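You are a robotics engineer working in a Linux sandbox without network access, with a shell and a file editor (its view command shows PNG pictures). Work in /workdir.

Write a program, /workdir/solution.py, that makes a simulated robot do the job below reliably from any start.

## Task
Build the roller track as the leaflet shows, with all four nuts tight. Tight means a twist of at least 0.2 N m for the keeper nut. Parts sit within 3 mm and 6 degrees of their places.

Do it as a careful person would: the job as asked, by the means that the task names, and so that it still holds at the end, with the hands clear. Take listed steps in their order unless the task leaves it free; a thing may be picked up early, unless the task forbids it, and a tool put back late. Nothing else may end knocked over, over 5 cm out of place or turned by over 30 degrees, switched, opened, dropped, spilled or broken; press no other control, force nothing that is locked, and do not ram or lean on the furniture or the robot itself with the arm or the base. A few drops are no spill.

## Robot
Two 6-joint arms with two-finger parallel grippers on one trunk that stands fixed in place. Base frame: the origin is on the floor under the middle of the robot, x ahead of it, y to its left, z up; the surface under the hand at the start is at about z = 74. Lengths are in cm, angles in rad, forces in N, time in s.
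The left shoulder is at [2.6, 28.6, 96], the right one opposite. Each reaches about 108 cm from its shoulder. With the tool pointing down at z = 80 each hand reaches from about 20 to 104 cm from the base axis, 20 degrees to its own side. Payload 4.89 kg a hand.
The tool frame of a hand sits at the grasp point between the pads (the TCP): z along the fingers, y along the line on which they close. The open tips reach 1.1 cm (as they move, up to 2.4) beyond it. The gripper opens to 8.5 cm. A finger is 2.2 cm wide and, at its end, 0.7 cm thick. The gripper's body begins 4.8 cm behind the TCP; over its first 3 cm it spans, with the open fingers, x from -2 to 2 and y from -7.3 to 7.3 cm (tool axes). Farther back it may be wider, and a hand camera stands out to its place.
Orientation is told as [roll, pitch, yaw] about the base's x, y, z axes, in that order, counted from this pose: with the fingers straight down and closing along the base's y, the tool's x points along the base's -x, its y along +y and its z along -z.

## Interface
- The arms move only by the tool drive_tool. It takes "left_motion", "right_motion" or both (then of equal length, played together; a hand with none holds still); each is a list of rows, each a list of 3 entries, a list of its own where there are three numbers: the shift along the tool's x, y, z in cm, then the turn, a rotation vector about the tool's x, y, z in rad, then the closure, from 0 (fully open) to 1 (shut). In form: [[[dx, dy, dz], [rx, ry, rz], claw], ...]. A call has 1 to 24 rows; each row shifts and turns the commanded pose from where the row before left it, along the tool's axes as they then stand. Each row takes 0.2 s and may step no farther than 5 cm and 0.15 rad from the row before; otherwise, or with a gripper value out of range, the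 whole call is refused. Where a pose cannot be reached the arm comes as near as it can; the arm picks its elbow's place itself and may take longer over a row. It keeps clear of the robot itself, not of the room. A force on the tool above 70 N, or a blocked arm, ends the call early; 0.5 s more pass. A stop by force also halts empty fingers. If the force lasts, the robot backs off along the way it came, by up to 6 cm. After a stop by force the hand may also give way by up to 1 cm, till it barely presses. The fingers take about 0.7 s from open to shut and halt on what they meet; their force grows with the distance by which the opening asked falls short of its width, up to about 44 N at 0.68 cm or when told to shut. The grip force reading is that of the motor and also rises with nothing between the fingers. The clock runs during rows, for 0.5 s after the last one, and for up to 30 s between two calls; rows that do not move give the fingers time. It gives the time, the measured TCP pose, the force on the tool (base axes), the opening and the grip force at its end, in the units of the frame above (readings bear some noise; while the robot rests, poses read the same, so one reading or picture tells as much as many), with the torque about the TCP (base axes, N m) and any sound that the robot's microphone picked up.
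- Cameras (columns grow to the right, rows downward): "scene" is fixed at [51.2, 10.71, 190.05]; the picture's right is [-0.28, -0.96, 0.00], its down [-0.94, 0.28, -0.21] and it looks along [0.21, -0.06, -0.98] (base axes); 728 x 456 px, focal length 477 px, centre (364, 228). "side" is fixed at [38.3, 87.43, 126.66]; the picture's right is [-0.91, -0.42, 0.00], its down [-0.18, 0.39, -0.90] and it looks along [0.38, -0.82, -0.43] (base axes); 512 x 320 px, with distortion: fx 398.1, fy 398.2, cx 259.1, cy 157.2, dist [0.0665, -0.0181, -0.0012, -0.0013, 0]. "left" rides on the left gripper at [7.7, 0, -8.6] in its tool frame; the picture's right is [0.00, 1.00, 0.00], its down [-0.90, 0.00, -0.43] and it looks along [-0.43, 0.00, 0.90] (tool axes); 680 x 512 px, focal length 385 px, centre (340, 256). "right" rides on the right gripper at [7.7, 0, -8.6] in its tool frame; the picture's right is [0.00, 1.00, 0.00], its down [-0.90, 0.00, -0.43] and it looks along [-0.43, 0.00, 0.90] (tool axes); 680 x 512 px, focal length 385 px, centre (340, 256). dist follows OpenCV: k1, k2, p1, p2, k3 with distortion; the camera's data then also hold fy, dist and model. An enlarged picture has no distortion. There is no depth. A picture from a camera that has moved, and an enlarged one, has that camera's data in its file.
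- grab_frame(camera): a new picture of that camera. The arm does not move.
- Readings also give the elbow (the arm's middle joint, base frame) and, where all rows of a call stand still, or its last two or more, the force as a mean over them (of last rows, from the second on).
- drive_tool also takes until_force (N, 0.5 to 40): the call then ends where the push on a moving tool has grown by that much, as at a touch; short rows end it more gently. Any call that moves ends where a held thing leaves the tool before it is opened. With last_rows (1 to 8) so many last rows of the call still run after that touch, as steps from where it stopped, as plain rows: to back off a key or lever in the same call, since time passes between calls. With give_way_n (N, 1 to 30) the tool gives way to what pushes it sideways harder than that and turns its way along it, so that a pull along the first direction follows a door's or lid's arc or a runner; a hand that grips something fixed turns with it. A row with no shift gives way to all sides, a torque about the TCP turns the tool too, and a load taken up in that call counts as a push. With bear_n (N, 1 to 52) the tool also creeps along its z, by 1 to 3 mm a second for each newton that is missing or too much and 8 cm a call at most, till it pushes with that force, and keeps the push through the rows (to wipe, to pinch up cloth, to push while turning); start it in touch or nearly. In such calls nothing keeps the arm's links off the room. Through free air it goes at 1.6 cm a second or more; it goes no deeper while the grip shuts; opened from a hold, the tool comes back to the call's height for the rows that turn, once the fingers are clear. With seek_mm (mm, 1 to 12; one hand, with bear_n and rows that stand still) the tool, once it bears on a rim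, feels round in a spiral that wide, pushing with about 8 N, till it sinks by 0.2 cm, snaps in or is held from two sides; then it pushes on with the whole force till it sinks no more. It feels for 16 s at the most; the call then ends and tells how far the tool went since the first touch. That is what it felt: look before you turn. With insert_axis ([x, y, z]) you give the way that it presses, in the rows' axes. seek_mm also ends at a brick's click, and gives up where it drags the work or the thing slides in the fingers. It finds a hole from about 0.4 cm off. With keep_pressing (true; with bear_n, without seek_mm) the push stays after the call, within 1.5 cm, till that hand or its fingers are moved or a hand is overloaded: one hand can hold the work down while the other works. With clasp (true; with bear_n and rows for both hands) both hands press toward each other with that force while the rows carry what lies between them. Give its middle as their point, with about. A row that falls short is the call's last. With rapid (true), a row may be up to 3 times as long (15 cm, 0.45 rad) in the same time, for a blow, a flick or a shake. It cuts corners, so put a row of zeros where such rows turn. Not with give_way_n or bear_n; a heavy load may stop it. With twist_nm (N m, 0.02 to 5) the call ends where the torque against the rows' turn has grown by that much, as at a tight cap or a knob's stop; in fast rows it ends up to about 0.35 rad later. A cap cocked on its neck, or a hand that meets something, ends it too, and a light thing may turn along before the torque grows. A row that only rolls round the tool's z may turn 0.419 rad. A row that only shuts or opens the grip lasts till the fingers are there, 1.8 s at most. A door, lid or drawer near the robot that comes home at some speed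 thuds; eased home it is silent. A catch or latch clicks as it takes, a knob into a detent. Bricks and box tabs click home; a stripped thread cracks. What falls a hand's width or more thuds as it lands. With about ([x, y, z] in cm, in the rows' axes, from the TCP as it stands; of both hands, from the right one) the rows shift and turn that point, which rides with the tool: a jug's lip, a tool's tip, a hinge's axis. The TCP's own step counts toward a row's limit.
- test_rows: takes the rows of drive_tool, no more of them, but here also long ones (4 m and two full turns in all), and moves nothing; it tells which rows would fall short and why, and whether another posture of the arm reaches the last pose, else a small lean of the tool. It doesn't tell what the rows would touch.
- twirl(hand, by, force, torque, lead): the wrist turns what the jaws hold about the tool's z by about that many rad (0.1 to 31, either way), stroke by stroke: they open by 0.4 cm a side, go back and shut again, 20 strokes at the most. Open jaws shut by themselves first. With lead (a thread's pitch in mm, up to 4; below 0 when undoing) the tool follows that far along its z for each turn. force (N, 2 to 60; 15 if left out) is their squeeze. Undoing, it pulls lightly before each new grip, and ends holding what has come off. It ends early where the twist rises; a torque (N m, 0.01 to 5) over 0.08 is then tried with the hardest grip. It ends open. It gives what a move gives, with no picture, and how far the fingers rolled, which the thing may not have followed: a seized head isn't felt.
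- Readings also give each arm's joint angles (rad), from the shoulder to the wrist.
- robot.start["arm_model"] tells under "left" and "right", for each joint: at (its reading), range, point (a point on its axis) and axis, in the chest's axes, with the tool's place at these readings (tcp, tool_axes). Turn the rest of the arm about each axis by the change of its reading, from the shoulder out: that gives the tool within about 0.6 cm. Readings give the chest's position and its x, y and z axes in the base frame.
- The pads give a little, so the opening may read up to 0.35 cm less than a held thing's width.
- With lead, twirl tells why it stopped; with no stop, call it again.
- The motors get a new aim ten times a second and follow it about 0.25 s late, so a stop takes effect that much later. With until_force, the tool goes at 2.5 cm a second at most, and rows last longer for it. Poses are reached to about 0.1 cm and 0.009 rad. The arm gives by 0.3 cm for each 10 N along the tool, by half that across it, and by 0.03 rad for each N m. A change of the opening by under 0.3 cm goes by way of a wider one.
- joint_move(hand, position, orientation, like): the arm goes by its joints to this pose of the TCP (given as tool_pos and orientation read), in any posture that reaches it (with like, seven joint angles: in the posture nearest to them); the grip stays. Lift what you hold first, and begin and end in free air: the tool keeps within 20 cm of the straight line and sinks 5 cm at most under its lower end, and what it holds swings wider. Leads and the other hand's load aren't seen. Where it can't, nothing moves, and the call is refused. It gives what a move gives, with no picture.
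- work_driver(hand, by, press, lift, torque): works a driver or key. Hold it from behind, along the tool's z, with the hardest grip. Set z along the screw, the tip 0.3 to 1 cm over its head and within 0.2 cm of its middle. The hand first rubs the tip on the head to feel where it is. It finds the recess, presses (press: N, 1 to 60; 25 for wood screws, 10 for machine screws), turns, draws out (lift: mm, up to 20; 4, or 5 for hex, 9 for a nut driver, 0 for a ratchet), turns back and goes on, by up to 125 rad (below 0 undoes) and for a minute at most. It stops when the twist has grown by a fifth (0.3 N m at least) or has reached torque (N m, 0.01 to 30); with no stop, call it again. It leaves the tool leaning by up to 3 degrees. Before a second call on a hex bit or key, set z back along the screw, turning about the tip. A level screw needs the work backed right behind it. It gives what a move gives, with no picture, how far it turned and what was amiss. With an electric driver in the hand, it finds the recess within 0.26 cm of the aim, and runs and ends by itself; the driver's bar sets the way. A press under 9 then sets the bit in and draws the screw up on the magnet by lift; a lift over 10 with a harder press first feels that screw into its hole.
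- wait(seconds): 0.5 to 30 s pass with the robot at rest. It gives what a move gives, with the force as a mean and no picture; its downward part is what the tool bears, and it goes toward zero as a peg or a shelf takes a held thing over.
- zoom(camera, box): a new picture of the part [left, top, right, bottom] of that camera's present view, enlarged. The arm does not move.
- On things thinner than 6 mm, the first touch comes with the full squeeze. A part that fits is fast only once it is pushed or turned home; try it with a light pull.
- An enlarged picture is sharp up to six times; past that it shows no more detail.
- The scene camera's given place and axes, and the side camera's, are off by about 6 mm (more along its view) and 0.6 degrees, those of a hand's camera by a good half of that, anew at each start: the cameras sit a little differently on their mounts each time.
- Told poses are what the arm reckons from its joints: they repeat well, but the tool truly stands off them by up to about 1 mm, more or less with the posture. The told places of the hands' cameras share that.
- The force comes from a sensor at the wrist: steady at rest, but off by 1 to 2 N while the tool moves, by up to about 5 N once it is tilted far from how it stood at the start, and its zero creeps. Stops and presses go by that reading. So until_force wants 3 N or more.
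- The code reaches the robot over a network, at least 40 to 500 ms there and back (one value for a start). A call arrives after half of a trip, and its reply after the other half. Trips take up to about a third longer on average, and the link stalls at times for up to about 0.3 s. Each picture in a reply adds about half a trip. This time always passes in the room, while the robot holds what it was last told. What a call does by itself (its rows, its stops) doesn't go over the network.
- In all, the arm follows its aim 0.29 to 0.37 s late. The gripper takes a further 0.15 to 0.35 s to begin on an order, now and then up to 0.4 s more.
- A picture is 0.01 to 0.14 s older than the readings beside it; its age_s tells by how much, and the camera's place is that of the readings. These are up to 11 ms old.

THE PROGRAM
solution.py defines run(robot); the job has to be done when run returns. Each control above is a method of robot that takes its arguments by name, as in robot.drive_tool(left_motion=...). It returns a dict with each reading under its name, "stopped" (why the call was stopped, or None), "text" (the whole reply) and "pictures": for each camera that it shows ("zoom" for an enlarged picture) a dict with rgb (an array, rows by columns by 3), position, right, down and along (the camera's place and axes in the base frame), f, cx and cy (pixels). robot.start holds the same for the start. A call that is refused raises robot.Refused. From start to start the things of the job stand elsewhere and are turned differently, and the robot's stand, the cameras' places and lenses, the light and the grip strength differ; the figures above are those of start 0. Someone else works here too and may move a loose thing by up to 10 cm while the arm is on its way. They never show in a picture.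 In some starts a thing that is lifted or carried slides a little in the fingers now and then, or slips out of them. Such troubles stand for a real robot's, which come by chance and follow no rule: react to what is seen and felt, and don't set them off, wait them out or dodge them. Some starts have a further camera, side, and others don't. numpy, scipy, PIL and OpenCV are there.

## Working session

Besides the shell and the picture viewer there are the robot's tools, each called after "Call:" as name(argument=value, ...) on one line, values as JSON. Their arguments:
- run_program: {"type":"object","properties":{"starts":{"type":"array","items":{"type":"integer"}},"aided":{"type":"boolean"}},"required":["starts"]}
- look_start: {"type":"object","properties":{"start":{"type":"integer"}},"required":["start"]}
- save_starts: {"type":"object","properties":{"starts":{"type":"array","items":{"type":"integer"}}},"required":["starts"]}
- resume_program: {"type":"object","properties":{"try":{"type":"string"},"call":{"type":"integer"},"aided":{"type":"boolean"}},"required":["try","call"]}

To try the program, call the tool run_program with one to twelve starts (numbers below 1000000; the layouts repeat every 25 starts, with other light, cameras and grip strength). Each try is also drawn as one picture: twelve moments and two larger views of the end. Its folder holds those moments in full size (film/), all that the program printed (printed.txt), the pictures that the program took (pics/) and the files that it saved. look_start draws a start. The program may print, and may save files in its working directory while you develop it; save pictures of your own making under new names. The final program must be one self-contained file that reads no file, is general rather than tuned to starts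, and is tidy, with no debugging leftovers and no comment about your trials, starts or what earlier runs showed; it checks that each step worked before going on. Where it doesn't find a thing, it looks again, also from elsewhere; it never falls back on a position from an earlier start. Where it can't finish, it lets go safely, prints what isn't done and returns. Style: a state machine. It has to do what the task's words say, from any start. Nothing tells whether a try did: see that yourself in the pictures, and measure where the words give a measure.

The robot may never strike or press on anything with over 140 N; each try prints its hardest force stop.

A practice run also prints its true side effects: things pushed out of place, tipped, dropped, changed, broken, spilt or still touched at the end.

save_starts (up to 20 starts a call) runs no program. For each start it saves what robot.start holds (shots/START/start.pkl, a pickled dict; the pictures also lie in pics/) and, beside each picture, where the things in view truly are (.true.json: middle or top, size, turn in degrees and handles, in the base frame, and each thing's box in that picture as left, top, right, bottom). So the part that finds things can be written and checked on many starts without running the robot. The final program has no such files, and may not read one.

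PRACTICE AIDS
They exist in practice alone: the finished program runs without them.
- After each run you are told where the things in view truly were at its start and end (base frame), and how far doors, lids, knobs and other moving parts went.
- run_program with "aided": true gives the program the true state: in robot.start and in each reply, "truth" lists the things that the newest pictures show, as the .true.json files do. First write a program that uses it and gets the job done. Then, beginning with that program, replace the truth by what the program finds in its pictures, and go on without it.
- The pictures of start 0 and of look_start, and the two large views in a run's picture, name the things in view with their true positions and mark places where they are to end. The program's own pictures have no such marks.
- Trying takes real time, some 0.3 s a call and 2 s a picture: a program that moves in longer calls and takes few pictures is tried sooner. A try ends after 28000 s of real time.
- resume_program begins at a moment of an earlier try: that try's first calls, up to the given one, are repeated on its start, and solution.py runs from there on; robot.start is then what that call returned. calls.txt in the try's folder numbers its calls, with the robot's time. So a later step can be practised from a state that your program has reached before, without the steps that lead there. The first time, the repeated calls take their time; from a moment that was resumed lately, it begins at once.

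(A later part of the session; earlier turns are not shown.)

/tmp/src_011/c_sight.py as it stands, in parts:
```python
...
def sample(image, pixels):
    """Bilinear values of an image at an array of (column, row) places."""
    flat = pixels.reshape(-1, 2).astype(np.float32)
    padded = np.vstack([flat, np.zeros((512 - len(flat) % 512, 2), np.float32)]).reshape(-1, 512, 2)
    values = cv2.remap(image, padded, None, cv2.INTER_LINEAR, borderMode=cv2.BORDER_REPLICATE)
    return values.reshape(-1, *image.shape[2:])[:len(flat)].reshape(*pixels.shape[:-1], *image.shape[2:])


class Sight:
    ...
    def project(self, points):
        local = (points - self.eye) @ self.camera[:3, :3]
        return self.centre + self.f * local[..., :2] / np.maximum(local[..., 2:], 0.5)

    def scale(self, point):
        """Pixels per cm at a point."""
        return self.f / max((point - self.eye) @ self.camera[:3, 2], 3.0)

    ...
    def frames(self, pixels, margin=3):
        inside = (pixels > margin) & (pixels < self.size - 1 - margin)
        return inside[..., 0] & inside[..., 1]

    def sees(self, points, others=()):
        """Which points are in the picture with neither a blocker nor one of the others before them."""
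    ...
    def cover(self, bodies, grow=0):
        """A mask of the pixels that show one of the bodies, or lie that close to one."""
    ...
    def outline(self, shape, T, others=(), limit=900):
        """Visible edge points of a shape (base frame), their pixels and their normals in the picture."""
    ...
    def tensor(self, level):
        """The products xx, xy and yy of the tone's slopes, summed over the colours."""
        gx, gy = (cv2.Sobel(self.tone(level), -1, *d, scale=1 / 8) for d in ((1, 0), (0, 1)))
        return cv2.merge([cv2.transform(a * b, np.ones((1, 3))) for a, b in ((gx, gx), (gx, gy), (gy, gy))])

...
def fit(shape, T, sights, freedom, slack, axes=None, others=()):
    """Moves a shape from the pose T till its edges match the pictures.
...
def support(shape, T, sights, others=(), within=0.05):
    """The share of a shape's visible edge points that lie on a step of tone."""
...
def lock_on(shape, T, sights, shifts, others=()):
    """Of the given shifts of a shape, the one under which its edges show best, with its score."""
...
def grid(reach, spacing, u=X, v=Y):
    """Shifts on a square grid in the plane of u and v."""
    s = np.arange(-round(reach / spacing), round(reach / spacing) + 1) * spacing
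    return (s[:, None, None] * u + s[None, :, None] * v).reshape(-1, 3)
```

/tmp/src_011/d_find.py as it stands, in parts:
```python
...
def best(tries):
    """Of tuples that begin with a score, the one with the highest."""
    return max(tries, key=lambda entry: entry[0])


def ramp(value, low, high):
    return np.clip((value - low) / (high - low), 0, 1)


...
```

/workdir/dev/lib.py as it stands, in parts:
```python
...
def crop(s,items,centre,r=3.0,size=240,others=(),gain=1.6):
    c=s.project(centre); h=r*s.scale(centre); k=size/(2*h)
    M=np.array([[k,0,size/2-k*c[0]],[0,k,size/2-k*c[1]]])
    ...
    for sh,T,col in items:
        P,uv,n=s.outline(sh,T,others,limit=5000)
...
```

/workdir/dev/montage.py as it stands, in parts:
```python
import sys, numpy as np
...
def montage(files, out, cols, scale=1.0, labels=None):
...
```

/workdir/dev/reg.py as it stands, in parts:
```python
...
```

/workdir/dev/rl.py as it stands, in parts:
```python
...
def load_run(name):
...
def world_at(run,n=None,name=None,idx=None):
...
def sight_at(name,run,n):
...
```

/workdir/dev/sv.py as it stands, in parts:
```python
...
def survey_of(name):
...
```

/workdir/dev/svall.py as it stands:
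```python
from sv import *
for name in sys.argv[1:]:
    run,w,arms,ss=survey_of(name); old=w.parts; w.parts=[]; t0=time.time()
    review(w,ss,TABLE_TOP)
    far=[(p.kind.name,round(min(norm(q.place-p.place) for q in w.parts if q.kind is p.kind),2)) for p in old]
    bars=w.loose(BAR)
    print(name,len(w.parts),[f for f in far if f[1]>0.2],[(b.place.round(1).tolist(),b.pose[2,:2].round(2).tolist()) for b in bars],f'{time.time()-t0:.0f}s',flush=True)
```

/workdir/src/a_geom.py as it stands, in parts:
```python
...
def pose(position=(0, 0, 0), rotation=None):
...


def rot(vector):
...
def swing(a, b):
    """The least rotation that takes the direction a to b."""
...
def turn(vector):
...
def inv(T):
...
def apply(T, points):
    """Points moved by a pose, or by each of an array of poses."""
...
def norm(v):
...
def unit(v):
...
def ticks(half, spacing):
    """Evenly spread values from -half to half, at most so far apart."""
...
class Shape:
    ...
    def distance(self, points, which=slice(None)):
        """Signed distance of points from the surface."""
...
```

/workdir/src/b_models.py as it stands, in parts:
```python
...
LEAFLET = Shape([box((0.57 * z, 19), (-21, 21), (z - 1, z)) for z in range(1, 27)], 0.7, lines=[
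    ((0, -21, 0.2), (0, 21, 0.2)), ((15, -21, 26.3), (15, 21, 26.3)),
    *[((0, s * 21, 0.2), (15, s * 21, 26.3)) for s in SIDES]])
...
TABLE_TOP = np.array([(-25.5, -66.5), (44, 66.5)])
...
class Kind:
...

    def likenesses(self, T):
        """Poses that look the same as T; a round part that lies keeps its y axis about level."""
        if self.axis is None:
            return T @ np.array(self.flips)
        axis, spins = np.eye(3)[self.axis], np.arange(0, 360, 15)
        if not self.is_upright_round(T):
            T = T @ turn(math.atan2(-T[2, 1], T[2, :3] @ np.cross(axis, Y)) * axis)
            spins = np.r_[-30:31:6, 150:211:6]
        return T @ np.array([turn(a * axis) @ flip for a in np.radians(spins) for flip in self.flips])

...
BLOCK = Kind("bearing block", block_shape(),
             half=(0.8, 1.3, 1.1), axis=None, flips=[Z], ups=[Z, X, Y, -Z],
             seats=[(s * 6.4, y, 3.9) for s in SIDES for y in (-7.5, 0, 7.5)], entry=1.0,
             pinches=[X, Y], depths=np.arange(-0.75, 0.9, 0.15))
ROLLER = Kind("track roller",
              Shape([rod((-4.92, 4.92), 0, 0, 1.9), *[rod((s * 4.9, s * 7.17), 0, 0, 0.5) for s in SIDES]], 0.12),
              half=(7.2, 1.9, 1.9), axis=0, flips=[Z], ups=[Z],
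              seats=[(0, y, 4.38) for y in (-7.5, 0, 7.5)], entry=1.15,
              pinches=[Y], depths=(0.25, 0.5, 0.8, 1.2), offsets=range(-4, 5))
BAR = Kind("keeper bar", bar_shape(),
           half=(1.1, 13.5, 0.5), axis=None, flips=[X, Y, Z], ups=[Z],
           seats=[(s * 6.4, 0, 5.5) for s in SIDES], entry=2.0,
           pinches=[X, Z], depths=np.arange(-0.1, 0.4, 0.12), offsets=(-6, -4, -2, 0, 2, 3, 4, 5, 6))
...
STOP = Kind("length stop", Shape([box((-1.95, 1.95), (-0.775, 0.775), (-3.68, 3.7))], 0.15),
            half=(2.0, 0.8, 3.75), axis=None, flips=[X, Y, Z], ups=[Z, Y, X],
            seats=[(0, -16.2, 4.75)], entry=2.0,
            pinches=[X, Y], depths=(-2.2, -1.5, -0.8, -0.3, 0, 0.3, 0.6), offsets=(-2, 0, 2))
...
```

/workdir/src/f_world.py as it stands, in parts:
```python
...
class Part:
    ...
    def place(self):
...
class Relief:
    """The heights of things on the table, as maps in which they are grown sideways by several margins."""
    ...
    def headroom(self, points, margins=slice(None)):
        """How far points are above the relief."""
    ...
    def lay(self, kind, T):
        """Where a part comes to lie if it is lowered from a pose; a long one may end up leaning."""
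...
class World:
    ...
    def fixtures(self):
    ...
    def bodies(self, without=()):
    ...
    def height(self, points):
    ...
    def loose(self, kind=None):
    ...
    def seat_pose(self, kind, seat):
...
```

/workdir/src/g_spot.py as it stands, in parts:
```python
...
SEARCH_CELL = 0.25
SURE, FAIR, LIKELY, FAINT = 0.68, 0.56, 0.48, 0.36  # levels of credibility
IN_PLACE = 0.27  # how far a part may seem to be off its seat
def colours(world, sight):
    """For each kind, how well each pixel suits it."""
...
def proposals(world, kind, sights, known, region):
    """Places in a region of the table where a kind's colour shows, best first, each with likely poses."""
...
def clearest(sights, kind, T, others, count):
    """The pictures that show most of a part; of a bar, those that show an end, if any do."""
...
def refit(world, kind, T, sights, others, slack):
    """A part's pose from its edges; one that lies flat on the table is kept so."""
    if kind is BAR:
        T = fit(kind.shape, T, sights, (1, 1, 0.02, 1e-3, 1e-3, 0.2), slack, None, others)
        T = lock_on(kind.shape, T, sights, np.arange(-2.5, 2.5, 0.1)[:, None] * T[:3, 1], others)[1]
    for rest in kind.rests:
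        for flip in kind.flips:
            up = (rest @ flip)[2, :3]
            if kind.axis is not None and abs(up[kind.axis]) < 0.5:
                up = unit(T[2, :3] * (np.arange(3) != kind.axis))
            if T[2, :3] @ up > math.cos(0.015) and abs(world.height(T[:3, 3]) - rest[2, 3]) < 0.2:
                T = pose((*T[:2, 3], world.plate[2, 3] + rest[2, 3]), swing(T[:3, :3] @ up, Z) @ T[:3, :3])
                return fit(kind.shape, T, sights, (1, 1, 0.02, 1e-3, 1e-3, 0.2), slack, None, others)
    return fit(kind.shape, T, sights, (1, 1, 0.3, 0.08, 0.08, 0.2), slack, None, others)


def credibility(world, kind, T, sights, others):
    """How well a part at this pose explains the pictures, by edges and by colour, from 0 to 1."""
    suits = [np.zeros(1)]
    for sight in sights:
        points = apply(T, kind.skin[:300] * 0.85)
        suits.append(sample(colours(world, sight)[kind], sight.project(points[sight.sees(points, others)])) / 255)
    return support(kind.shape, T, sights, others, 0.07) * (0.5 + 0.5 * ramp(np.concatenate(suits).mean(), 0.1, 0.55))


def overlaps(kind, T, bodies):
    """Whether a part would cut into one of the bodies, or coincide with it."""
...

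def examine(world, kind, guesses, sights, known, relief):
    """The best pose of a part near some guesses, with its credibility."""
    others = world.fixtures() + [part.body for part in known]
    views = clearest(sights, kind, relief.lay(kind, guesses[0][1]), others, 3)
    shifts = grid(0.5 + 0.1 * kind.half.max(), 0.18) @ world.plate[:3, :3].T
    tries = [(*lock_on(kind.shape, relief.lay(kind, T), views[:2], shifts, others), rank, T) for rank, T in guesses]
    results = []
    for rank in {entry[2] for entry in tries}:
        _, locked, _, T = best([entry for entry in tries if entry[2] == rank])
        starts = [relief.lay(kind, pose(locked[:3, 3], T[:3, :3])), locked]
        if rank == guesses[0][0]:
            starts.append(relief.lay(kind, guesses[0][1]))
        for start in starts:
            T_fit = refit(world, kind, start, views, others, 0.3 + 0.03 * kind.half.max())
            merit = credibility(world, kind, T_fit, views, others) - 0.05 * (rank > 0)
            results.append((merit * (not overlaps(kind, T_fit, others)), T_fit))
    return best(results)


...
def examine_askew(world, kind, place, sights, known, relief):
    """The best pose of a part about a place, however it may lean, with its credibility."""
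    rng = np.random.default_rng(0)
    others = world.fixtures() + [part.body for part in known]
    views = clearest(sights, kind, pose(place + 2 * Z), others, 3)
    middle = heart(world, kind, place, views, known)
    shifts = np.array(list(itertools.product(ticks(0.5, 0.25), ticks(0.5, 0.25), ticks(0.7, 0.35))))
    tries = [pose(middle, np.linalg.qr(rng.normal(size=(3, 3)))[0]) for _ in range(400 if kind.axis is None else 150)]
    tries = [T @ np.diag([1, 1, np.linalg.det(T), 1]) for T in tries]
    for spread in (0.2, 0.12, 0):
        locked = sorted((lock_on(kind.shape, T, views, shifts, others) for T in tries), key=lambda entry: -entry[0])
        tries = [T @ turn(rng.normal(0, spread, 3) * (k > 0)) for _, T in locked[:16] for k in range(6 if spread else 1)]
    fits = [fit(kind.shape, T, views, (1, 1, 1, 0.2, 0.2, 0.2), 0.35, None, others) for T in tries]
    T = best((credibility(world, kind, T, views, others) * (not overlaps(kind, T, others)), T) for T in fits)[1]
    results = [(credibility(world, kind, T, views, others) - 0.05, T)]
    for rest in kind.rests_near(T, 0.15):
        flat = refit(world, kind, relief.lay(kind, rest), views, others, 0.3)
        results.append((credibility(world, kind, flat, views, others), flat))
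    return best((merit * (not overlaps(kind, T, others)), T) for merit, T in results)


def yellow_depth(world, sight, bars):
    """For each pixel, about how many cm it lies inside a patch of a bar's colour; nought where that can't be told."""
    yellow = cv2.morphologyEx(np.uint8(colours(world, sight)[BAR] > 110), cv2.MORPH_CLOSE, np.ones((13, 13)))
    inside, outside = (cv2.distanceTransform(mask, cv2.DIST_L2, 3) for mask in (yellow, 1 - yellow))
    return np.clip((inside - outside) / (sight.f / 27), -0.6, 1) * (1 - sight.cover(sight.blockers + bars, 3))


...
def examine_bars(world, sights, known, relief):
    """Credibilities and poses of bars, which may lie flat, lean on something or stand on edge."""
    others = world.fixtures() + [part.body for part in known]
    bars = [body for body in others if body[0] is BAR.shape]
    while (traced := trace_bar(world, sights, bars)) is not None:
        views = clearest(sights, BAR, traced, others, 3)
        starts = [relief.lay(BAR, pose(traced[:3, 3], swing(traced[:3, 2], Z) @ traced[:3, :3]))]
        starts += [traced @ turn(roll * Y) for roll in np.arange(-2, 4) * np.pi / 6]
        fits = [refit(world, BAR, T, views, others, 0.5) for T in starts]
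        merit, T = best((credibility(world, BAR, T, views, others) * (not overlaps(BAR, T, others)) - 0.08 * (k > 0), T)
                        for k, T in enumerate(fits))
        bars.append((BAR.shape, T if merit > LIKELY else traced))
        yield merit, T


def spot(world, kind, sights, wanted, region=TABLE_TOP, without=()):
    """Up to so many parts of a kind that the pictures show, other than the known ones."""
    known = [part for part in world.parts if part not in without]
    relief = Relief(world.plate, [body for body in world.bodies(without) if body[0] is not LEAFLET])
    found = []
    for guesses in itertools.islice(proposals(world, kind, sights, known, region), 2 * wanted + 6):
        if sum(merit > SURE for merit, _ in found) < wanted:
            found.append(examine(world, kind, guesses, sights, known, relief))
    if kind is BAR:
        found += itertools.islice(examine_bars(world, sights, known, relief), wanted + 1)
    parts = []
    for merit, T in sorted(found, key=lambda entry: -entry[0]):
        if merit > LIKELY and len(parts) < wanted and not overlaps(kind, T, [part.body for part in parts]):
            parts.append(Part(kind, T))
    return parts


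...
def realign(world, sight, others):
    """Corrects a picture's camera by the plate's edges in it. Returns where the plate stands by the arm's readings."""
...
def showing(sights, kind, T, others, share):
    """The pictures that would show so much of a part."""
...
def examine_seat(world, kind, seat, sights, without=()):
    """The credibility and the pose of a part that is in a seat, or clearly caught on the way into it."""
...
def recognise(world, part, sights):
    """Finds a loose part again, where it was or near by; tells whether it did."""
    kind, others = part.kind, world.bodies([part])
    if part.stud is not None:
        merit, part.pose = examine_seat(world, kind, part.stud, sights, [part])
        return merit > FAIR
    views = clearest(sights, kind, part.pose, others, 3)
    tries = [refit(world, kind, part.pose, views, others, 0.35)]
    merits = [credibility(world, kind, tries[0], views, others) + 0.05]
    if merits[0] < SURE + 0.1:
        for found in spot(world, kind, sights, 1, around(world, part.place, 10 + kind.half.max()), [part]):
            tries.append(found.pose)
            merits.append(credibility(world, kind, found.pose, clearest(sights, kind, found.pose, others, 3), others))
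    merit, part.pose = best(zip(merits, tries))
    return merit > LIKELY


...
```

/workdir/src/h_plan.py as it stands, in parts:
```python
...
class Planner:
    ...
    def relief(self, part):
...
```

```bash
cd /workdir; python - <<'EOF'
p='src/b_models.py'; s=open(p).read()
s=s.replace('''    def likenesses(self, T):''','''    def levelled(self, T, within):
        """If T is so nearly a way for the part to rest: T turned level, and how high the middle then is."""
        for rest, flip in itertools.product(self.rests, self.flips):
            up = (rest @ flip)[2, :3]
            if self.axis is not None and abs(up[self.axis]) < 0.5:
                up = unit(T[2, :3] * (np.arange(3) != self.axis))
            if T[2, :3] @ up > math.cos(within):
                return [(pose(T[:3, 3], swing(T[:3, :3] @ up, Z) @ T[:3, :3]), rest[2, 3])]
        return []

    def likenesses(self, T):''')
open(p,'w').write(s)
p='src/g_spot.py'; s=open(p).read()
old=s[s.index("    for rest in kind.rests:\n        for flip in kind.flips:"):s.index("    return fit(kind.shape, T, sights, (1, 1, 0.3, 0.08")]
s=s.replace(old,'''    for level, height in kind.levelled(T, 0.015):
        if abs(world.height(T[:3, 3]) - height) < 0.2:
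            level[2, 3] = world.plate[2, 3] + height
            return fit(kind.shape, level, sights, (1, 1, 0.02, 1e-3, 1e-3, 0.2), slack, None, others)
''')
s=s.replace('''    for rest in kind.rests_near(T, 0.15):
        flat = refit(world, kind, relief.lay(kind, rest), views, others, 0.3)''','''    for level, _ in kind.levelled(T, 0.2):
        flat = refit(world, kind, relief.lay(kind, level), views, others, 0.3)''')
s=s.replace('''    found = []
    for guesses in itertools.islice(proposals(world, kind, sights, known, region), 2 * wanted + 6):
        if sum(merit > SURE for merit, _ in found) < wanted:
            found.append(examine(world, kind, guesses, sights, known, relief))
    if kind is BAR:
        found += itertools.islice(examine_bars(world, sights, known, relief), wanted + 1)
''','''    found = []
    for guesses in itertools.islice(proposals(world, kind, sights, known, region), 2 * wanted + 6):
        if sum(merit > SURE for merit, _ in found) < wanted:
            found.append(examine(world, kind, guesses, sights, known, relief))
    if kind is BAR:
        found += itertools.islice(examine_bars(world, sights, known, relief), wanted + 1)
    elif len(sights) > 1:
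        for merit, T in found[:wanted + 2]:
            if merit < CERTAIN and sum(merit > CERTAIN for merit, _ in found) < wanted:
                found.append(examine_askew(world, kind, T[:3, 3], sights, known, relief))
''')
s=s.replace("SURE, FAIR, LIKELY, FAINT = 0.68, 0.56, 0.48, 0.36","CERTAIN, SURE, FAIR, LIKELY, FAINT = 0.78, 0.68, 0.56, 0.48, 0.36")
s=s.replace("merits[0] < SURE + 0.1","merits[0] < CERTAIN")
open(p,'w').write(s)
EOF
cd dev; export OPENBLAS_NUM_THREADS=1; timeout 550 python ts.py 0.7 20 38 41 52 53 55 58 74 84 85 92 93 96 97 98 60 42 34 4 22 23 39
```

```text
4 01056 roll m0.91 err-1.0 tilt90 None 6s
20 01067 bloc m0.87 err-1.0 tilt90 None 5s
22 01067 roll m0.92 err-1.0 tilt91 None 6s
23 01067 roll m0.00 err-1.0 tilt-1 None 3s
34 01177 roll m0.00 err-1.0 tilt94 None 1s
38 01179 nut m0.67 err-1.0 tilt54 None 14s
39 01182 roll m0.58 err-1.0 tilt90 None 12s
41 01189 bloc m0.00 err-1.0 tilt-1 None 2s
42 01189 roll m0.75 err-1.0 tilt90 None 11s
52 015101 bloc m0.00 err-1.0 tilt-1 (90, [0.0, 1.6]) 10s
53 015101 bloc m0.87 err0.2 tilt90 (90, [0.0, 2.5]) 8s
55 015101 bloc m0.87 err0.0 tilt90 (90, [0.0, 2.6]) 9s
58 015101 bloc m0.76 err0.1 tilt91 (90, [1.0, 3.6]) 14s
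60 015101 roll m0.00 err3.8 tilt143 (34, [-0.8, 4.5]) 8s
74 015104 bloc m0.86 err0.1 tilt26 (25, [-0.1, 3.0]) 9s
84 015107 bloc m0.80 err0.3 tilt91 (90, [0.0, 2.6]) 7s
85 015107 bloc m0.83 err0.2 tilt90 (90, [0.0, 2.6]) 7s
92 015111 bloc m0.87 err0.1 tilt90 (90, [0.0, 2.6]) 5s
93 015111 bloc m0.72 err0.2 tilt5 (0, [0.0, 2.2]) 5s
96 015111 bloc m0.94 err0.1 tilt89 (90, [0.0, 2.6]) 7s
97 015111 bloc m0.92 err0.1 tilt91 (90, [0.0, 2.6]) 6s
98 015111 bloc m0.81 err0.3 tilt111 (156, [2.8, 5.9]) 5s
```

View /workdir/dev/m1.png

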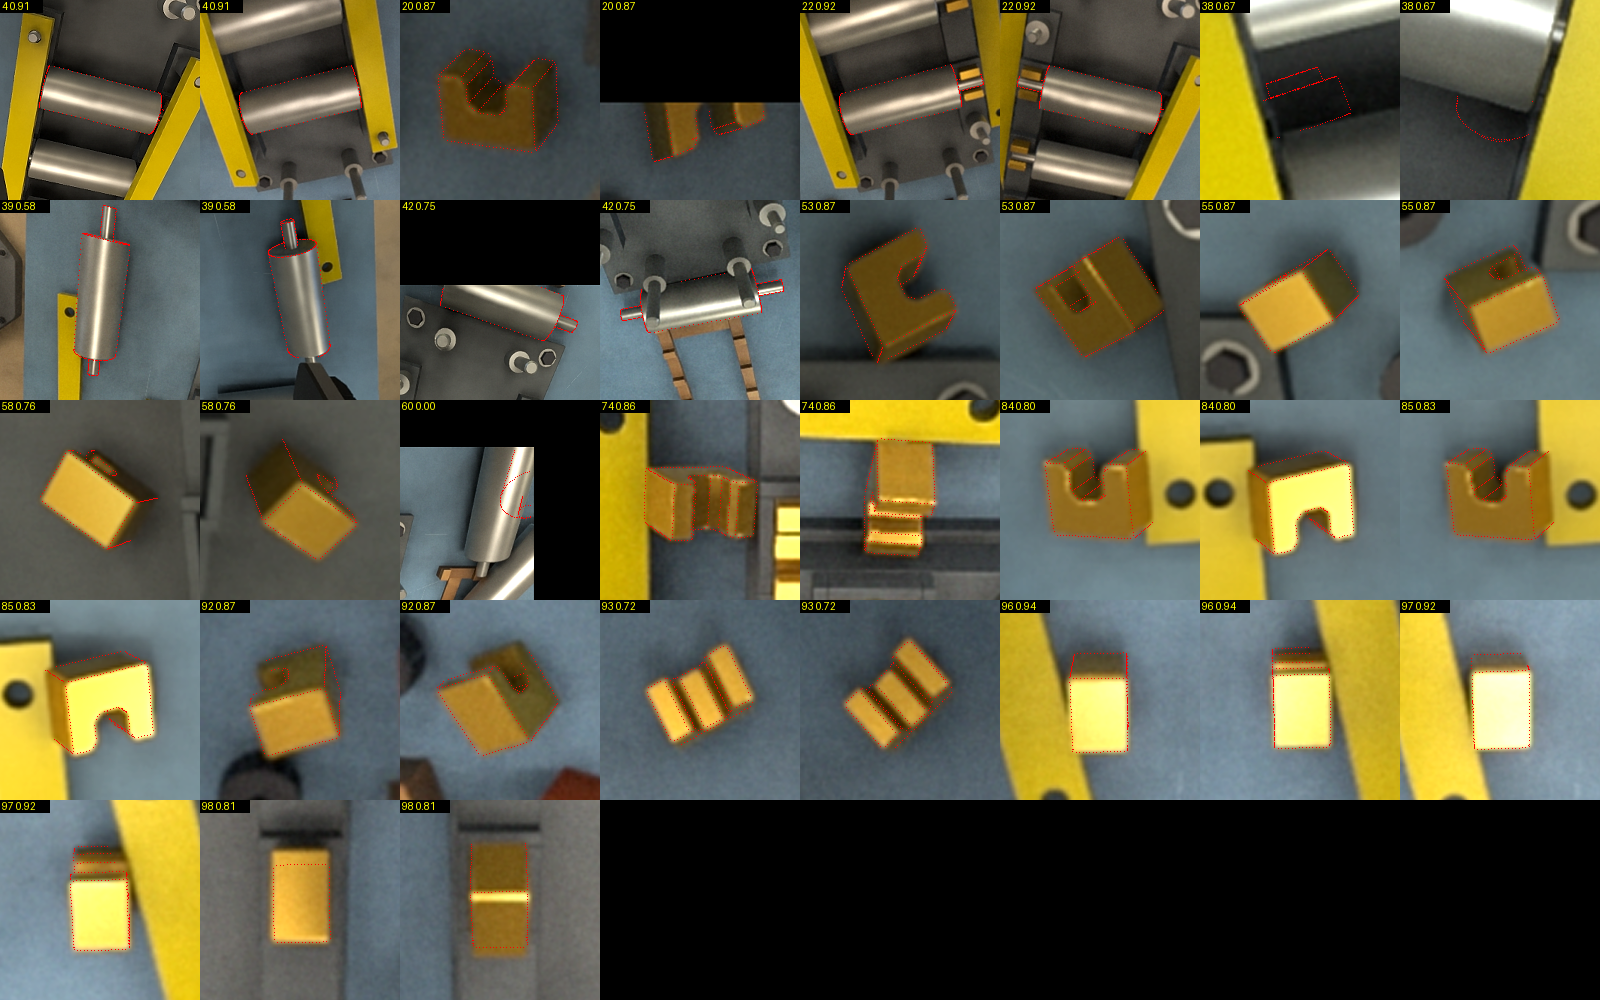

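```bash
cd /workdir/dev; export OPENBLAS_NUM_THREADS=1; timeout 300 python - <<'EOF'
from sv import *
ims=[];lab=[]
for name in ('015_start101','015_start111'):
    run,w,arms,ss=survey_of(name); w.parts=[]
    relief=Relief(w.plate,[b for b in w.bodies() if b[0] is not LEAFLET])
    for g in itertools.islice(proposals(w,BAR,ss,[],TABLE_TOP),2):
        m,T=examine(w,BAR,g,ss,[],relief); print('prop',round(m,2),T[:3,3],T[2,:3])
    for m,T in itertools.islice(examine_bars(w,ss,[],relief),2):
        print('trace',round(m,2),T[:3,3],T[2,:3])
        if abs(T[2,0])>0.1:
            for s in clearest(ss,BAR,T,w.bodies(),3): ims.append(crop(s,[(BAR.shape,T,(255,0,0))],T[:3,3],r=15,size=500,gain=1.2)); lab.append(name)
montage(ims,'m1.png',3,1,lab)
EOF
```

```text
prop 0.68 [ 62.815 -10.771  74.378] [-0.  0.  1.]
prop 0.78 [69.659 -3.599 74.373] [ 0. -0.  1.]
trace 0.77 [69.66  -3.599 74.375] [ 0. -0.  1.]
trace 0.69 [ 62.646 -10.744  74.247] [-0.279  0.003  0.96 ]
prop 0.78 [65.963  4.542 74.36 ] [-0. -0.  1.]
prop 0.81 [73.26  16.732 74.367] [0. 0. 1.]
trace 0.84 [73.319 16.705 74.426] [-0.178 -0.009  0.984]
trace 0.77 [65.963  4.54  74.36 ] [0. 0. 1.]
```

View /workdir/dev/m1.png

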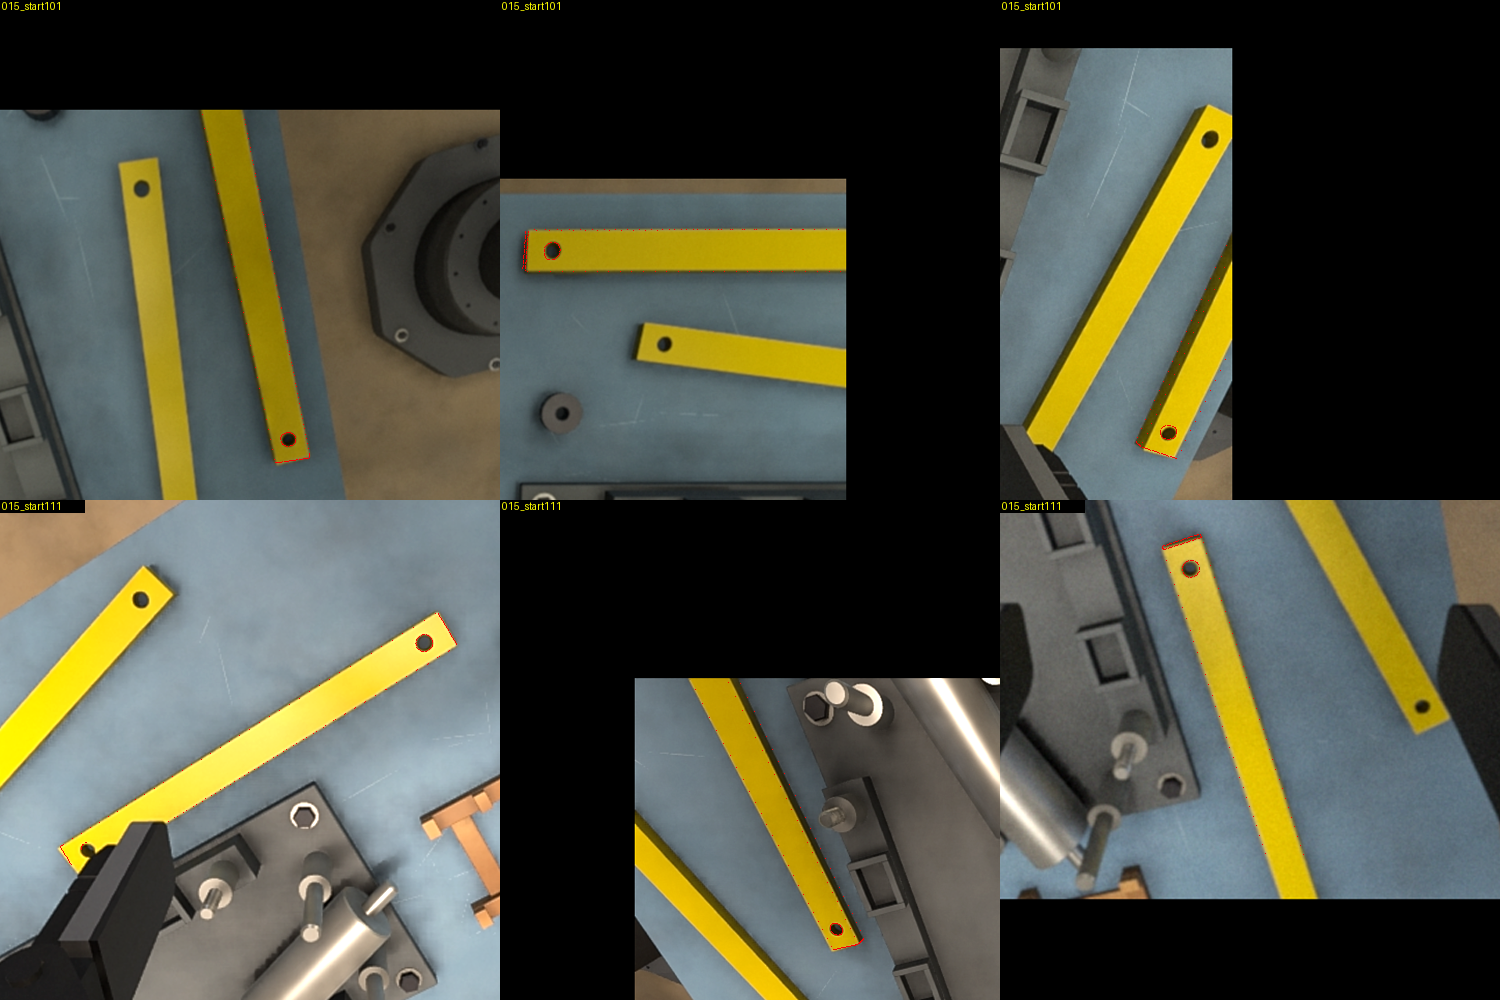

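```bash
cd /workdir; python - <<'EOF'
p='src/g_spot.py'; s=open(p).read()
a=s.index("def examine(world"); b=s.index("def yellow_depth(")
s=s[:a]+'''def rate(world, kind, T, views, others, relief):
    """A loose part's credibility and pose; it counts against it to lean, above all where there's nothing to lean on."""
    points = apply(T, kind.skin[:300])
    is_uneven = np.ptp(points[:, 2] - relief.headroom(points, 1)) > 0.3
    is_square = abs(T[2, :3]).max() > math.cos(0.04) or kind.levelled(T, 0.04)
    merit = credibility(world, kind, T, views, others) - (0 if is_square else 0.05 if is_uneven else 0.18)
    return merit * (not overlaps(kind, T, others)), T


def examine(world, kind, guesses, sights, known, relief):
    """The best pose of a part near some guesses, with its credibility."""
    others = world.fixtures() + [part.body for part in known]
    views = clearest(sights, kind, relief.lay(kind, guesses[0][1]), others, 3)
    shifts = grid(0.5 + 0.1 * kind.half.max(), 0.18) @ world.plate[:3, :3].T
    tries = [(*lock_on(kind.shape, relief.lay(kind, T), views[:2], shifts, others), rank, T) for rank, T in guesses]
    results = []
    for rank in {entry[2] for entry in tries}:
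        _, locked, _, T = best([entry for entry in tries if entry[2] == rank])
        starts = [relief.lay(kind, pose(locked[:3, 3], T[:3, :3])), locked]
        if rank == guesses[0][0]:
            starts.append(relief.lay(kind, guesses[0][1]))
        for start in starts:
            fitted = refit(world, kind, start, views, others, 0.3 + 0.03 * kind.half.max())
            results.append((rate(world, kind, fitted, views, others, relief)[0] - 0.05 * (rank > 0), fitted))
    return best(results)


def heart(world, kind, place, sights, known):
    """The point above a place on the table at which the pictures show most of a kind's colour."""
    heights = world.plate[2, 3] + np.arange(0.7, 9, 0.2)
    points, votes = (place * (1, 1, 0) + grid(2, 0.2) + heights[:, None, None] * Z).reshape(-1, 3), 0
    for sight in sights:
        free = 1 - sight.cover(sight.blockers + [part.body for part in known])
        suits = cv2.GaussianBlur(np.float32(colours(world, sight)[kind] * free), (0, 0), 0.7 * sight.scale(place))
        votes = votes + sample(suits, sight.project(points)) * sight.frames(sight.project(points))
    return points[np.argmax(votes - 3 * world.height(points))]


def examine_askew(world, kind, place, sights, known, relief):
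    """The best pose of a part about a place, however it may be turned, with its credibility."""
    rng = np.random.default_rng(0)
    others = world.fixtures() + [part.body for part in known]
    views = clearest(sights, kind, pose(place + 2 * Z), others, 3)
    middle = heart(world, kind, place, views, known)
    shifts = np.array(list(itertools.product(ticks(0.5, 0.25), ticks(0.5, 0.25), ticks(0.7, 0.35))))
    tries = [pose(middle, swing(Z, unit(rng.normal(size=3))) @ rot(rng.uniform(0, 2 * np.pi) * Z))
             for _ in range(400 if kind.axis is None else 100)]
    for spread in (0.2, 0.12, 0):
        locked = sorted((lock_on(kind.shape, T, views, shifts, others) for T in tries), key=lambda entry: -entry[0])
        tries = [T @ turn(rng.normal(0, spread, 3) * (k > 0)) for _, T in locked[:16] for k in range(6 if spread else 1)]
    results = [(0.0, tries[0])]
    for T in tries:
        T = fit(kind.shape, T, views, (1, 1, 1, 0.2, 0.2, 0.2), 0.35, None, others)
        if len(showing(views, kind, T, others, 0.5)) > 1:
            flat = [refit(world, kind, relief.lay(kind, level), views, others, 0.3) for level, _ in kind.levelled(T, 0.2)]
            results += [rate(world, kind, candidate, views, others, relief) for candidate in (T, *flat)]
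    return best(results)


'''+s[b:]
s=s.replace('''        merit, T = best((credibility(world, BAR, T, views, others) * (not overlaps(BAR, T, others)) - 0.08 * (k > 0), T)
                        for k, T in enumerate(fits))
''','''        rated = [rate(world, BAR, T, views, others, relief) for T in fits]
        merit, T = best((merit - 0.05 * (k > 0), T) for k, (merit, T) in enumerate(rated))
''')
open(p,'w').write(s)
EOF
cd dev; export OPENBLAS_NUM_THREADS=1; (timeout 550 python svall.py 015_start101 015_start111 011_start61 011_start79 015_start104 011_start92 > /tmp/o1 2>&1 & timeout 570 python ts.py 0.62 > /tmp/o2 2>&1; wait); cat /tmp/o1; grep -v 01057 /tmp/o2
```

```text
015_start101 18 [] [([69.7, -3.6, 74.4], [0.0, -0.0]), ([62.8, -10.8, 74.4], [-0.0, 0.0])] 39s
015_start111 18 [] [([73.3, 16.7, 74.4], [0.0, 0.0]), ([66.0, 4.5, 74.4], [-0.0, -0.0])] 36s
011_start61 18 [] [([73.3, 16.7, 74.5], [-0.0, -0.0]), ([66.0, 4.6, 74.5], [-0.0, -0.0])] 28s
011_start79 18 [('bearing block', np.float64(7.37))] [([57.5, -45.4, 74.4], [0.0, -0.0]), ([50.9, -43.4, 74.5], [-0.0, 0.0])] 47s
015_start104 18 [] [([57.4, -45.4, 74.5], [-0.0, 0.0]), ([50.8, -43.4, 74.4], [-0.0, 0.0])] 28s
011_start92 18 [] [([70.6, -20.1, 74.4], [0.0, 0.0]), ([65.5, -10.0, 74.4], [0.0, -0.0])] 48s
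23 01067 roll m0.00 err-1.0 tilt-1 None 2s
34 01177 roll m0.00 err-1.0 tilt94 None 0s
38 01179 nut m0.00 err-1.0 tilt-1 None 11s
39 01182 roll m0.58 err-1.0 tilt90 None 9s
41 01189 bloc m0.00 err-1.0 tilt-1 None 1s
52 015101 bloc m0.00 err-1.0 tilt-1 (90, [0.0, 1.6]) 9s
58 015101 bloc m0.71 err0.4 tilt76 (90, [1.0, 3.6]) 14s
60 015101 roll m0.00 err-1.0 tilt-1 (34, [-0.8, 4.5]) 6s
84 015107 bloc m0.80 err0.3 tilt91 (90, [0.0, 2.6]) 7s
```

View /workdir/dev/m1.png

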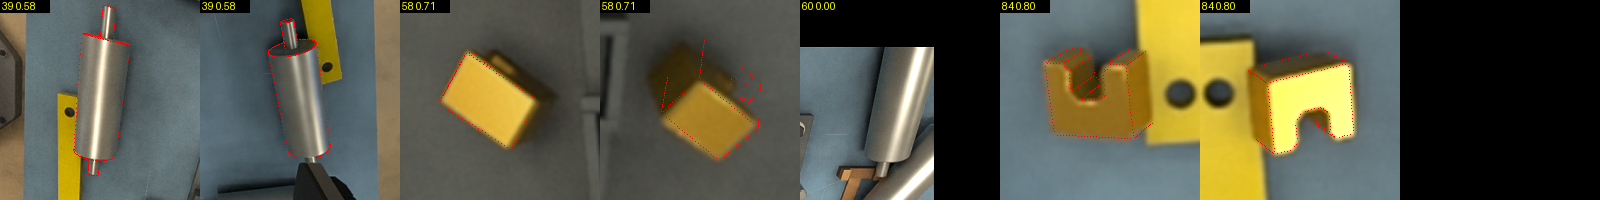

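```bash
cd /workdir/dev; export OPENBLAS_NUM_THREADS=1; timeout 300 python - <<'EOF'
from sv import *
import lib
ims=[];lab=[]
run,w,arms,ss=survey_of('011_start79'); old=[p for p in w.parts if p.kind is BLOCK]; w.parts=[p for p in w.parts if p.kind in (BAR,STOP,ROLLER)]
print([p.place.round(1) for p in old])
for nm in ('examine','examine_askew'):
    def wrap(f,nm):
        def g(*a):
            m,T=f(*a); print(nm,round(m,2),T[:3,3].round(1),T[2,:3].round(2))
            if m<0.78 or nm!='examine':
                for s in clearest(ss,BLOCK,T,w.bodies(),2): ims.append(crop(s,[(BLOCK.shape,T,(255,0,0))],T[:3,3],r=3,size=200,gain=1.2)); lab.append(f'{nm[-3:]} {m:.2f}')
            return m,T
        return g
    setattr(lib,nm,wrap(getattr(lib,nm),nm))
print([p.place.round(1) for p in spot(w,BLOCK,ss,6)])
montage(ims[:24],'m1.png',8,1,lab)
EOF
```

```text
[array([ 41.2, -67.9,  75. ]), array([ 46.8, -79.1,  75.1]), array([ 38.2, -62.7,  75.1]), array([ 31.6, -82.5,  75.1]), array([ 33.7, -74.7,  75.1]), array([ 52.7, -83.6,  75.1])]
examine 0.77 [ 33.7 -74.7  75. ] [-0. -0.  1.]
examine 0.78 [ 31.6 -82.5  75.1] [-0.  0.  1.]
examine 0.81 [ 46.8 -79.1  75.1] [ 0. -0.  1.]
examine 0.7 [ 52.6 -83.6  75. ] [-0.  0.  1.]
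examine 0.7 [ 38.1 -62.6  75.1] [0. 0. 1.]
examine 0.85 [ 41.2 -68.   75. ] [0. 0. 1.]
examine_askew 0.75 [ 33.7 -74.7  75. ] [ 0.01 -0.02  1.  ]
examine_askew 0.79 [ 31.5 -82.4  74.7] [ 0.01 -0.01 -1.  ]
examine_askew 0.77 [ 52.6 -83.6  74.9] [0.03 0.03 1.  ]
examine_askew 0.86 [ 38.2 -62.6  75.1] [-0. -0. -1.]
[array([ 38.2, -62.6,  75.1]), array([ 41.2, -68. ,  75. ]), array([ 46.8, -79.1,  75.1]), array([ 31.5, -82.4,  74.7]), array([ 31.6, -82.5,  75.1]), array([ 33.7, -74.7,  75. ])]
```

View /workdir/dev/m1.png

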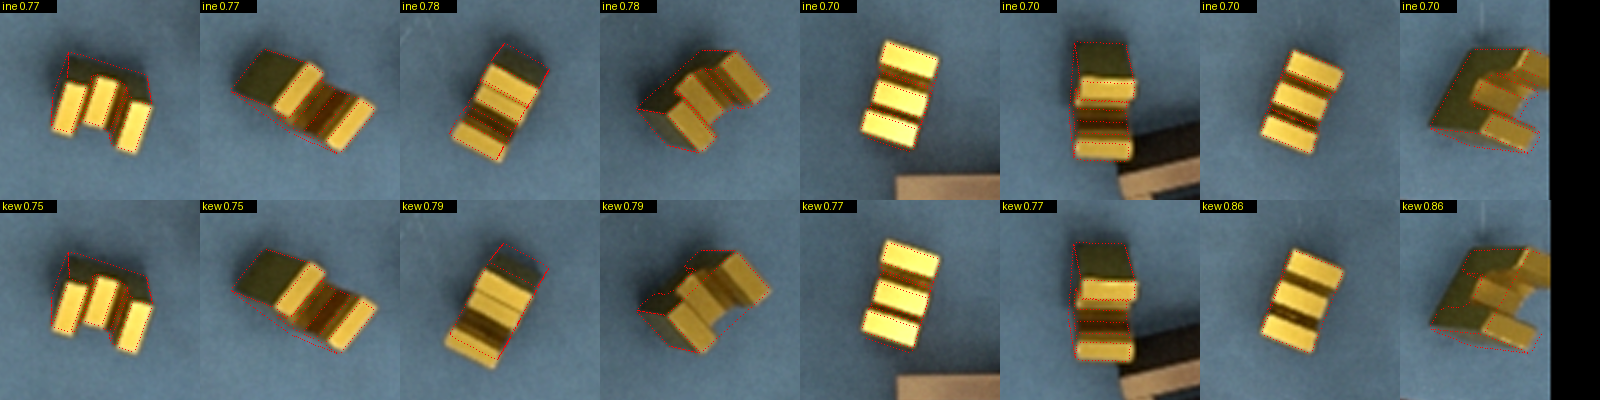

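```bash
cd /workdir; python - <<'EOF'
p='src/g_spot.py'; s=open(p).read()
a=s.index("def credibility("); b=s.index("def rate(")
s=s[:a]+'''def clutter(kind, T, sights, others):
    """The share of a part's faces that shows edges which the part hasn't got."""
    edgy = [np.zeros(1)]
    for sight in sights:
        points = apply(T, kind.skin[:400] * 0.95)
        pixels, edges = sight.project(points[sight.sees(points, others)]), sight.outline(kind.shape, T, others)[1]
        plain = pixels[norm(pixels[:, None] - edges).min(1, initial=99) > 1.5 + 0.13 * sight.scale(T[:3, 3])]
        edgy.append(ramp(np.sqrt(sample(sight.tensor(0), plain)[:, ::2].sum(1)), 0.08, 0.2))
    return np.concatenate(edgy).mean()


def credibility(world, kind, T, sights, others):
    """How well a part at this pose explains the pictures, by edges and by colour, from 0 to 1."""
    suits = [np.zeros(1)]
    for sight in sights:
        points = apply(T, kind.skin[:300] * 0.85)
        suits.append(sample(colours(world, sight)[kind], sight.project(points[sight.sees(points, others)])) / 255)
    shown = support(kind.shape, T, sights, others, 0.07) - (clutter(kind, T, sights, others) if kind is BLOCK else 0)
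    return shown * (0.5 + 0.5 * ramp(np.concatenate(suits).mean(), 0.1, 0.55))


def overlaps(kind, T, bodies):
    """Whether a part would cut into one of the bodies, or coincide with it."""
    skin, core = apply(T, kind.skin[:400]), apply(T, kind.skin[:100] / 2)
    return any((shape.distance(apply(inv(B), skin)) < -0.25).mean() > 0.04
               or (shape.distance(apply(inv(B), core)) < 0).mean() > 0.3 for shape, B in bodies)


'''+s[b:]
s=s.replace('''            results += [rate(world, kind, candidate, views, others, relief) for candidate in (T, *flat)]
    return best(results)''','''            results += [rate(world, kind, candidate, views, others, relief) for candidate in (T, *flat)]
    merit, T = best(results)
    return merit - 0.05, T''')
s=s.replace("            if merit < CERTAIN and sum(merit > CERTAIN for merit, _ in found) < wanted:","            if merit < SURE and sum(entry[0] > SURE for entry in found) < wanted:")
s=s.replace("CERTAIN, SURE, FAIR, LIKELY, FAINT = 0.78, 0.68,","SURE, FAIR, LIKELY, FAINT = 0.68,").replace("merits[0] < CERTAIN","merits[0] < SURE + 0.1")
open(p,'w').write(s)
EOF
cd dev; export OPENBLAS_NUM_THREADS=1; cat > cl.py <<'EOF'
from sv import *
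for name in sys.argv[1:]:
    run,w,arms,ss=survey_of(name); out=[]
    for p in w.loose(BLOCK):
        o=w.bodies([p]); v=clearest(ss,BLOCK,p.pose,o,3); T=refit(w,BLOCK,p.pose,v,o,0.3); U=refit(w,BLOCK,p.pose@turn(np.pi*X),v,o,0.3)
        out.append(f'{support(BLOCK.shape,T,v,o,.07):.2f}-{clutter(BLOCK,T,v,o):.2f}|{support(BLOCK.shape,U,v,o,.07):.2f}-{clutter(BLOCK,U,v,o):.2f}'.replace('0.','.'))
    print(name,*out)
EOF
timeout 200 python cl.py 011_start79 011_start61 011_start92 015_start101 015_start104 015_start111 011_start58 011_start89; (timeout 300 python reg.py 011_start79 011_start61 011_start92 011_start58 011_start89 011_start93 | cut -c1-130)
```

```text
011_start79 .85-.00|.76-.34 .81-.01|.69-.36 .74-.39|.70-.02 .78-.00|.74-.38 .73-.01|.68-.39 .69-.02|.66-.37
011_start61 .87-.01|.78-.42 .88-.00|.79-.33 .86-.00|.75-.38 .85-.00|.67-.31 .84-.00|.84-.51 .84-.03|.78-.41
011_start92 .87-.00|.79-.36 .85-.00|.78-.30 .77-.06|.71-.30 .83-.00|.69-.39 .74-.00|.76-.26 .80-.00|.75-.44
015_start101 .87-.00|.74-.27 .85-.00|.76-.19 .82-.01|.83-.35 .84-.00|.74-.39 .78-.04|.71-.26 .76-.00|.68-.26
015_start104 .91-.00|.85-.31 .90-.00|.76-.37 .87-.00|.90-.40 .84-.00|.80-.36 .79-.01|.74-.37 .80-.00|.84-.38
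015_start111 .82-.01|.81-.34 .82-.03|.74-.40 .80-.02|.73-.32 .80-.01|.73-.33 .75-.00|.69-.24 .77-.00|.70-.32
011_start58 .91-.00|.74-.42 .83-.01|.68-.31 .82-.00|.71-.26 .84-.00|.80-.42 .78-.00|.69-.45 .76-.03|.68-.38
011_start89 .92-.00|.89-.33 .93-.00|.84-.36 .91-.00|.82-.42 .88-.00|.79-.39 .87-.00|.77-.31 .83-.00|.73-.20
011_start79 bl86 bl86 bl89 bl83 bl90 bl83 ro84 ro87 ro85 ba95 ba98 nu85 nu92 nu90 nu88 ro97 ro96 st93
011_start61 bl91 bl90 bl90 bl74 bl48 bl68 ro64 ro74 ro80 ba75 ba90 nu90 nu96 nu90 nu86 ro93 ro92 st91
011_start92 bl91 bl83 bl81 bl91 bl81 bl84 ro78 ro70 ro80 ba96 ba94 nu97 nu92 nu83 nu86 ro95 ro89 st96
011_start58 bl79 bl85 bl88 bl83 bl75 bl81 ro80 ro73 ro77 ba95 ba94 nu94 nu94 nu94 nu93 ro89 ro93 st97
011_start89 bl88 bl82 bl83 bl86 bl83 bl80 ro75 ro74 ro81 ba98 ba97 nu73 nu92 nu92 nu94 ro88 ro88 st98
011_start93 bl88 bl81 bl84 bl86 bl78 bl88 ro85 ro90 ro84 ba95 ba96 nu96 nu76 nu96 nu90 ro87 ro89 st98
```

```bash
cd /workdir/dev; export OPENBLAS_NUM_THREADS=1; (timeout 570 python ts.py 0.62 > /tmp/o2 2>&1 &); timeout 200 python - <<'EOF'
from rl import *
import lib
ims=[];lab=[]
for name in [f.split('/')[-2] for f in sorted(glob.glob('/workdir/runs/01[15]_*/states.pkl'))]:
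    run=load_run(name); S=run['states']; ns=[l[0] for l in run['looks']]
    for i,(n,nm,d) in enumerate(S[:-1]):
        if nm!='confirm' or d['move'][1]!='bearing block': continue
        seat=d['move'][7]; w,arms,_=world_at(run,idx=i); s=sight_at(name,run,min(k for k in ns if k>n))
        p=Part(BLOCK,w.seat_pose(BLOCK,seat)); realign(w,s,[o.body for o in (p,*w.parts)])
        m,T=examine_seat(w,BLOCK,seat,[s]); c=clutter(BLOCK,T,[s],w.bodies())
        if m<0.68: ims.append(crop(s,[(BLOCK.shape,T,(255,0,0))],T[:3,3],r=3,size=200,others=w.bodies(),gain=1.2)); lab.append(f'{name[9:]} {m:.2f} c{c:.2f} {S[i+1][1]}')
montage(ims[:24],'m2.png',8,1,lab)
EOF
sleep 200; grep -v 01057 /tmp/o2
```

```text
23 01067 roll m0.00 err-1.0 tilt-1 None 1s
34 01177 roll m0.00 err-1.0 tilt94 None 0s
38 01179 nut m0.00 err-1.0 tilt-1 None 9s
39 01182 roll m0.58 err-1.0 tilt90 None 6s
41 01189 bloc m0.00 err-1.0 tilt-1 None 1s
52 015101 bloc m0.00 err-1.0 tilt-1 (90, [0.0, 1.6]) 6s
58 015101 bloc m0.00 err-1.0 tilt-1 (90, [1.0, 3.6]) 9s
60 015101 roll m0.00 err-1.0 tilt-1 (34, [-0.8, 4.5]) 4s
84 015107 bloc m0.79 err0.3 tilt91 (90, [0.0, 2.6]) 5s
88 015108 bloc m0.59 err0.1 tilt1 (0, [2.8, 5.0]) 10s
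```

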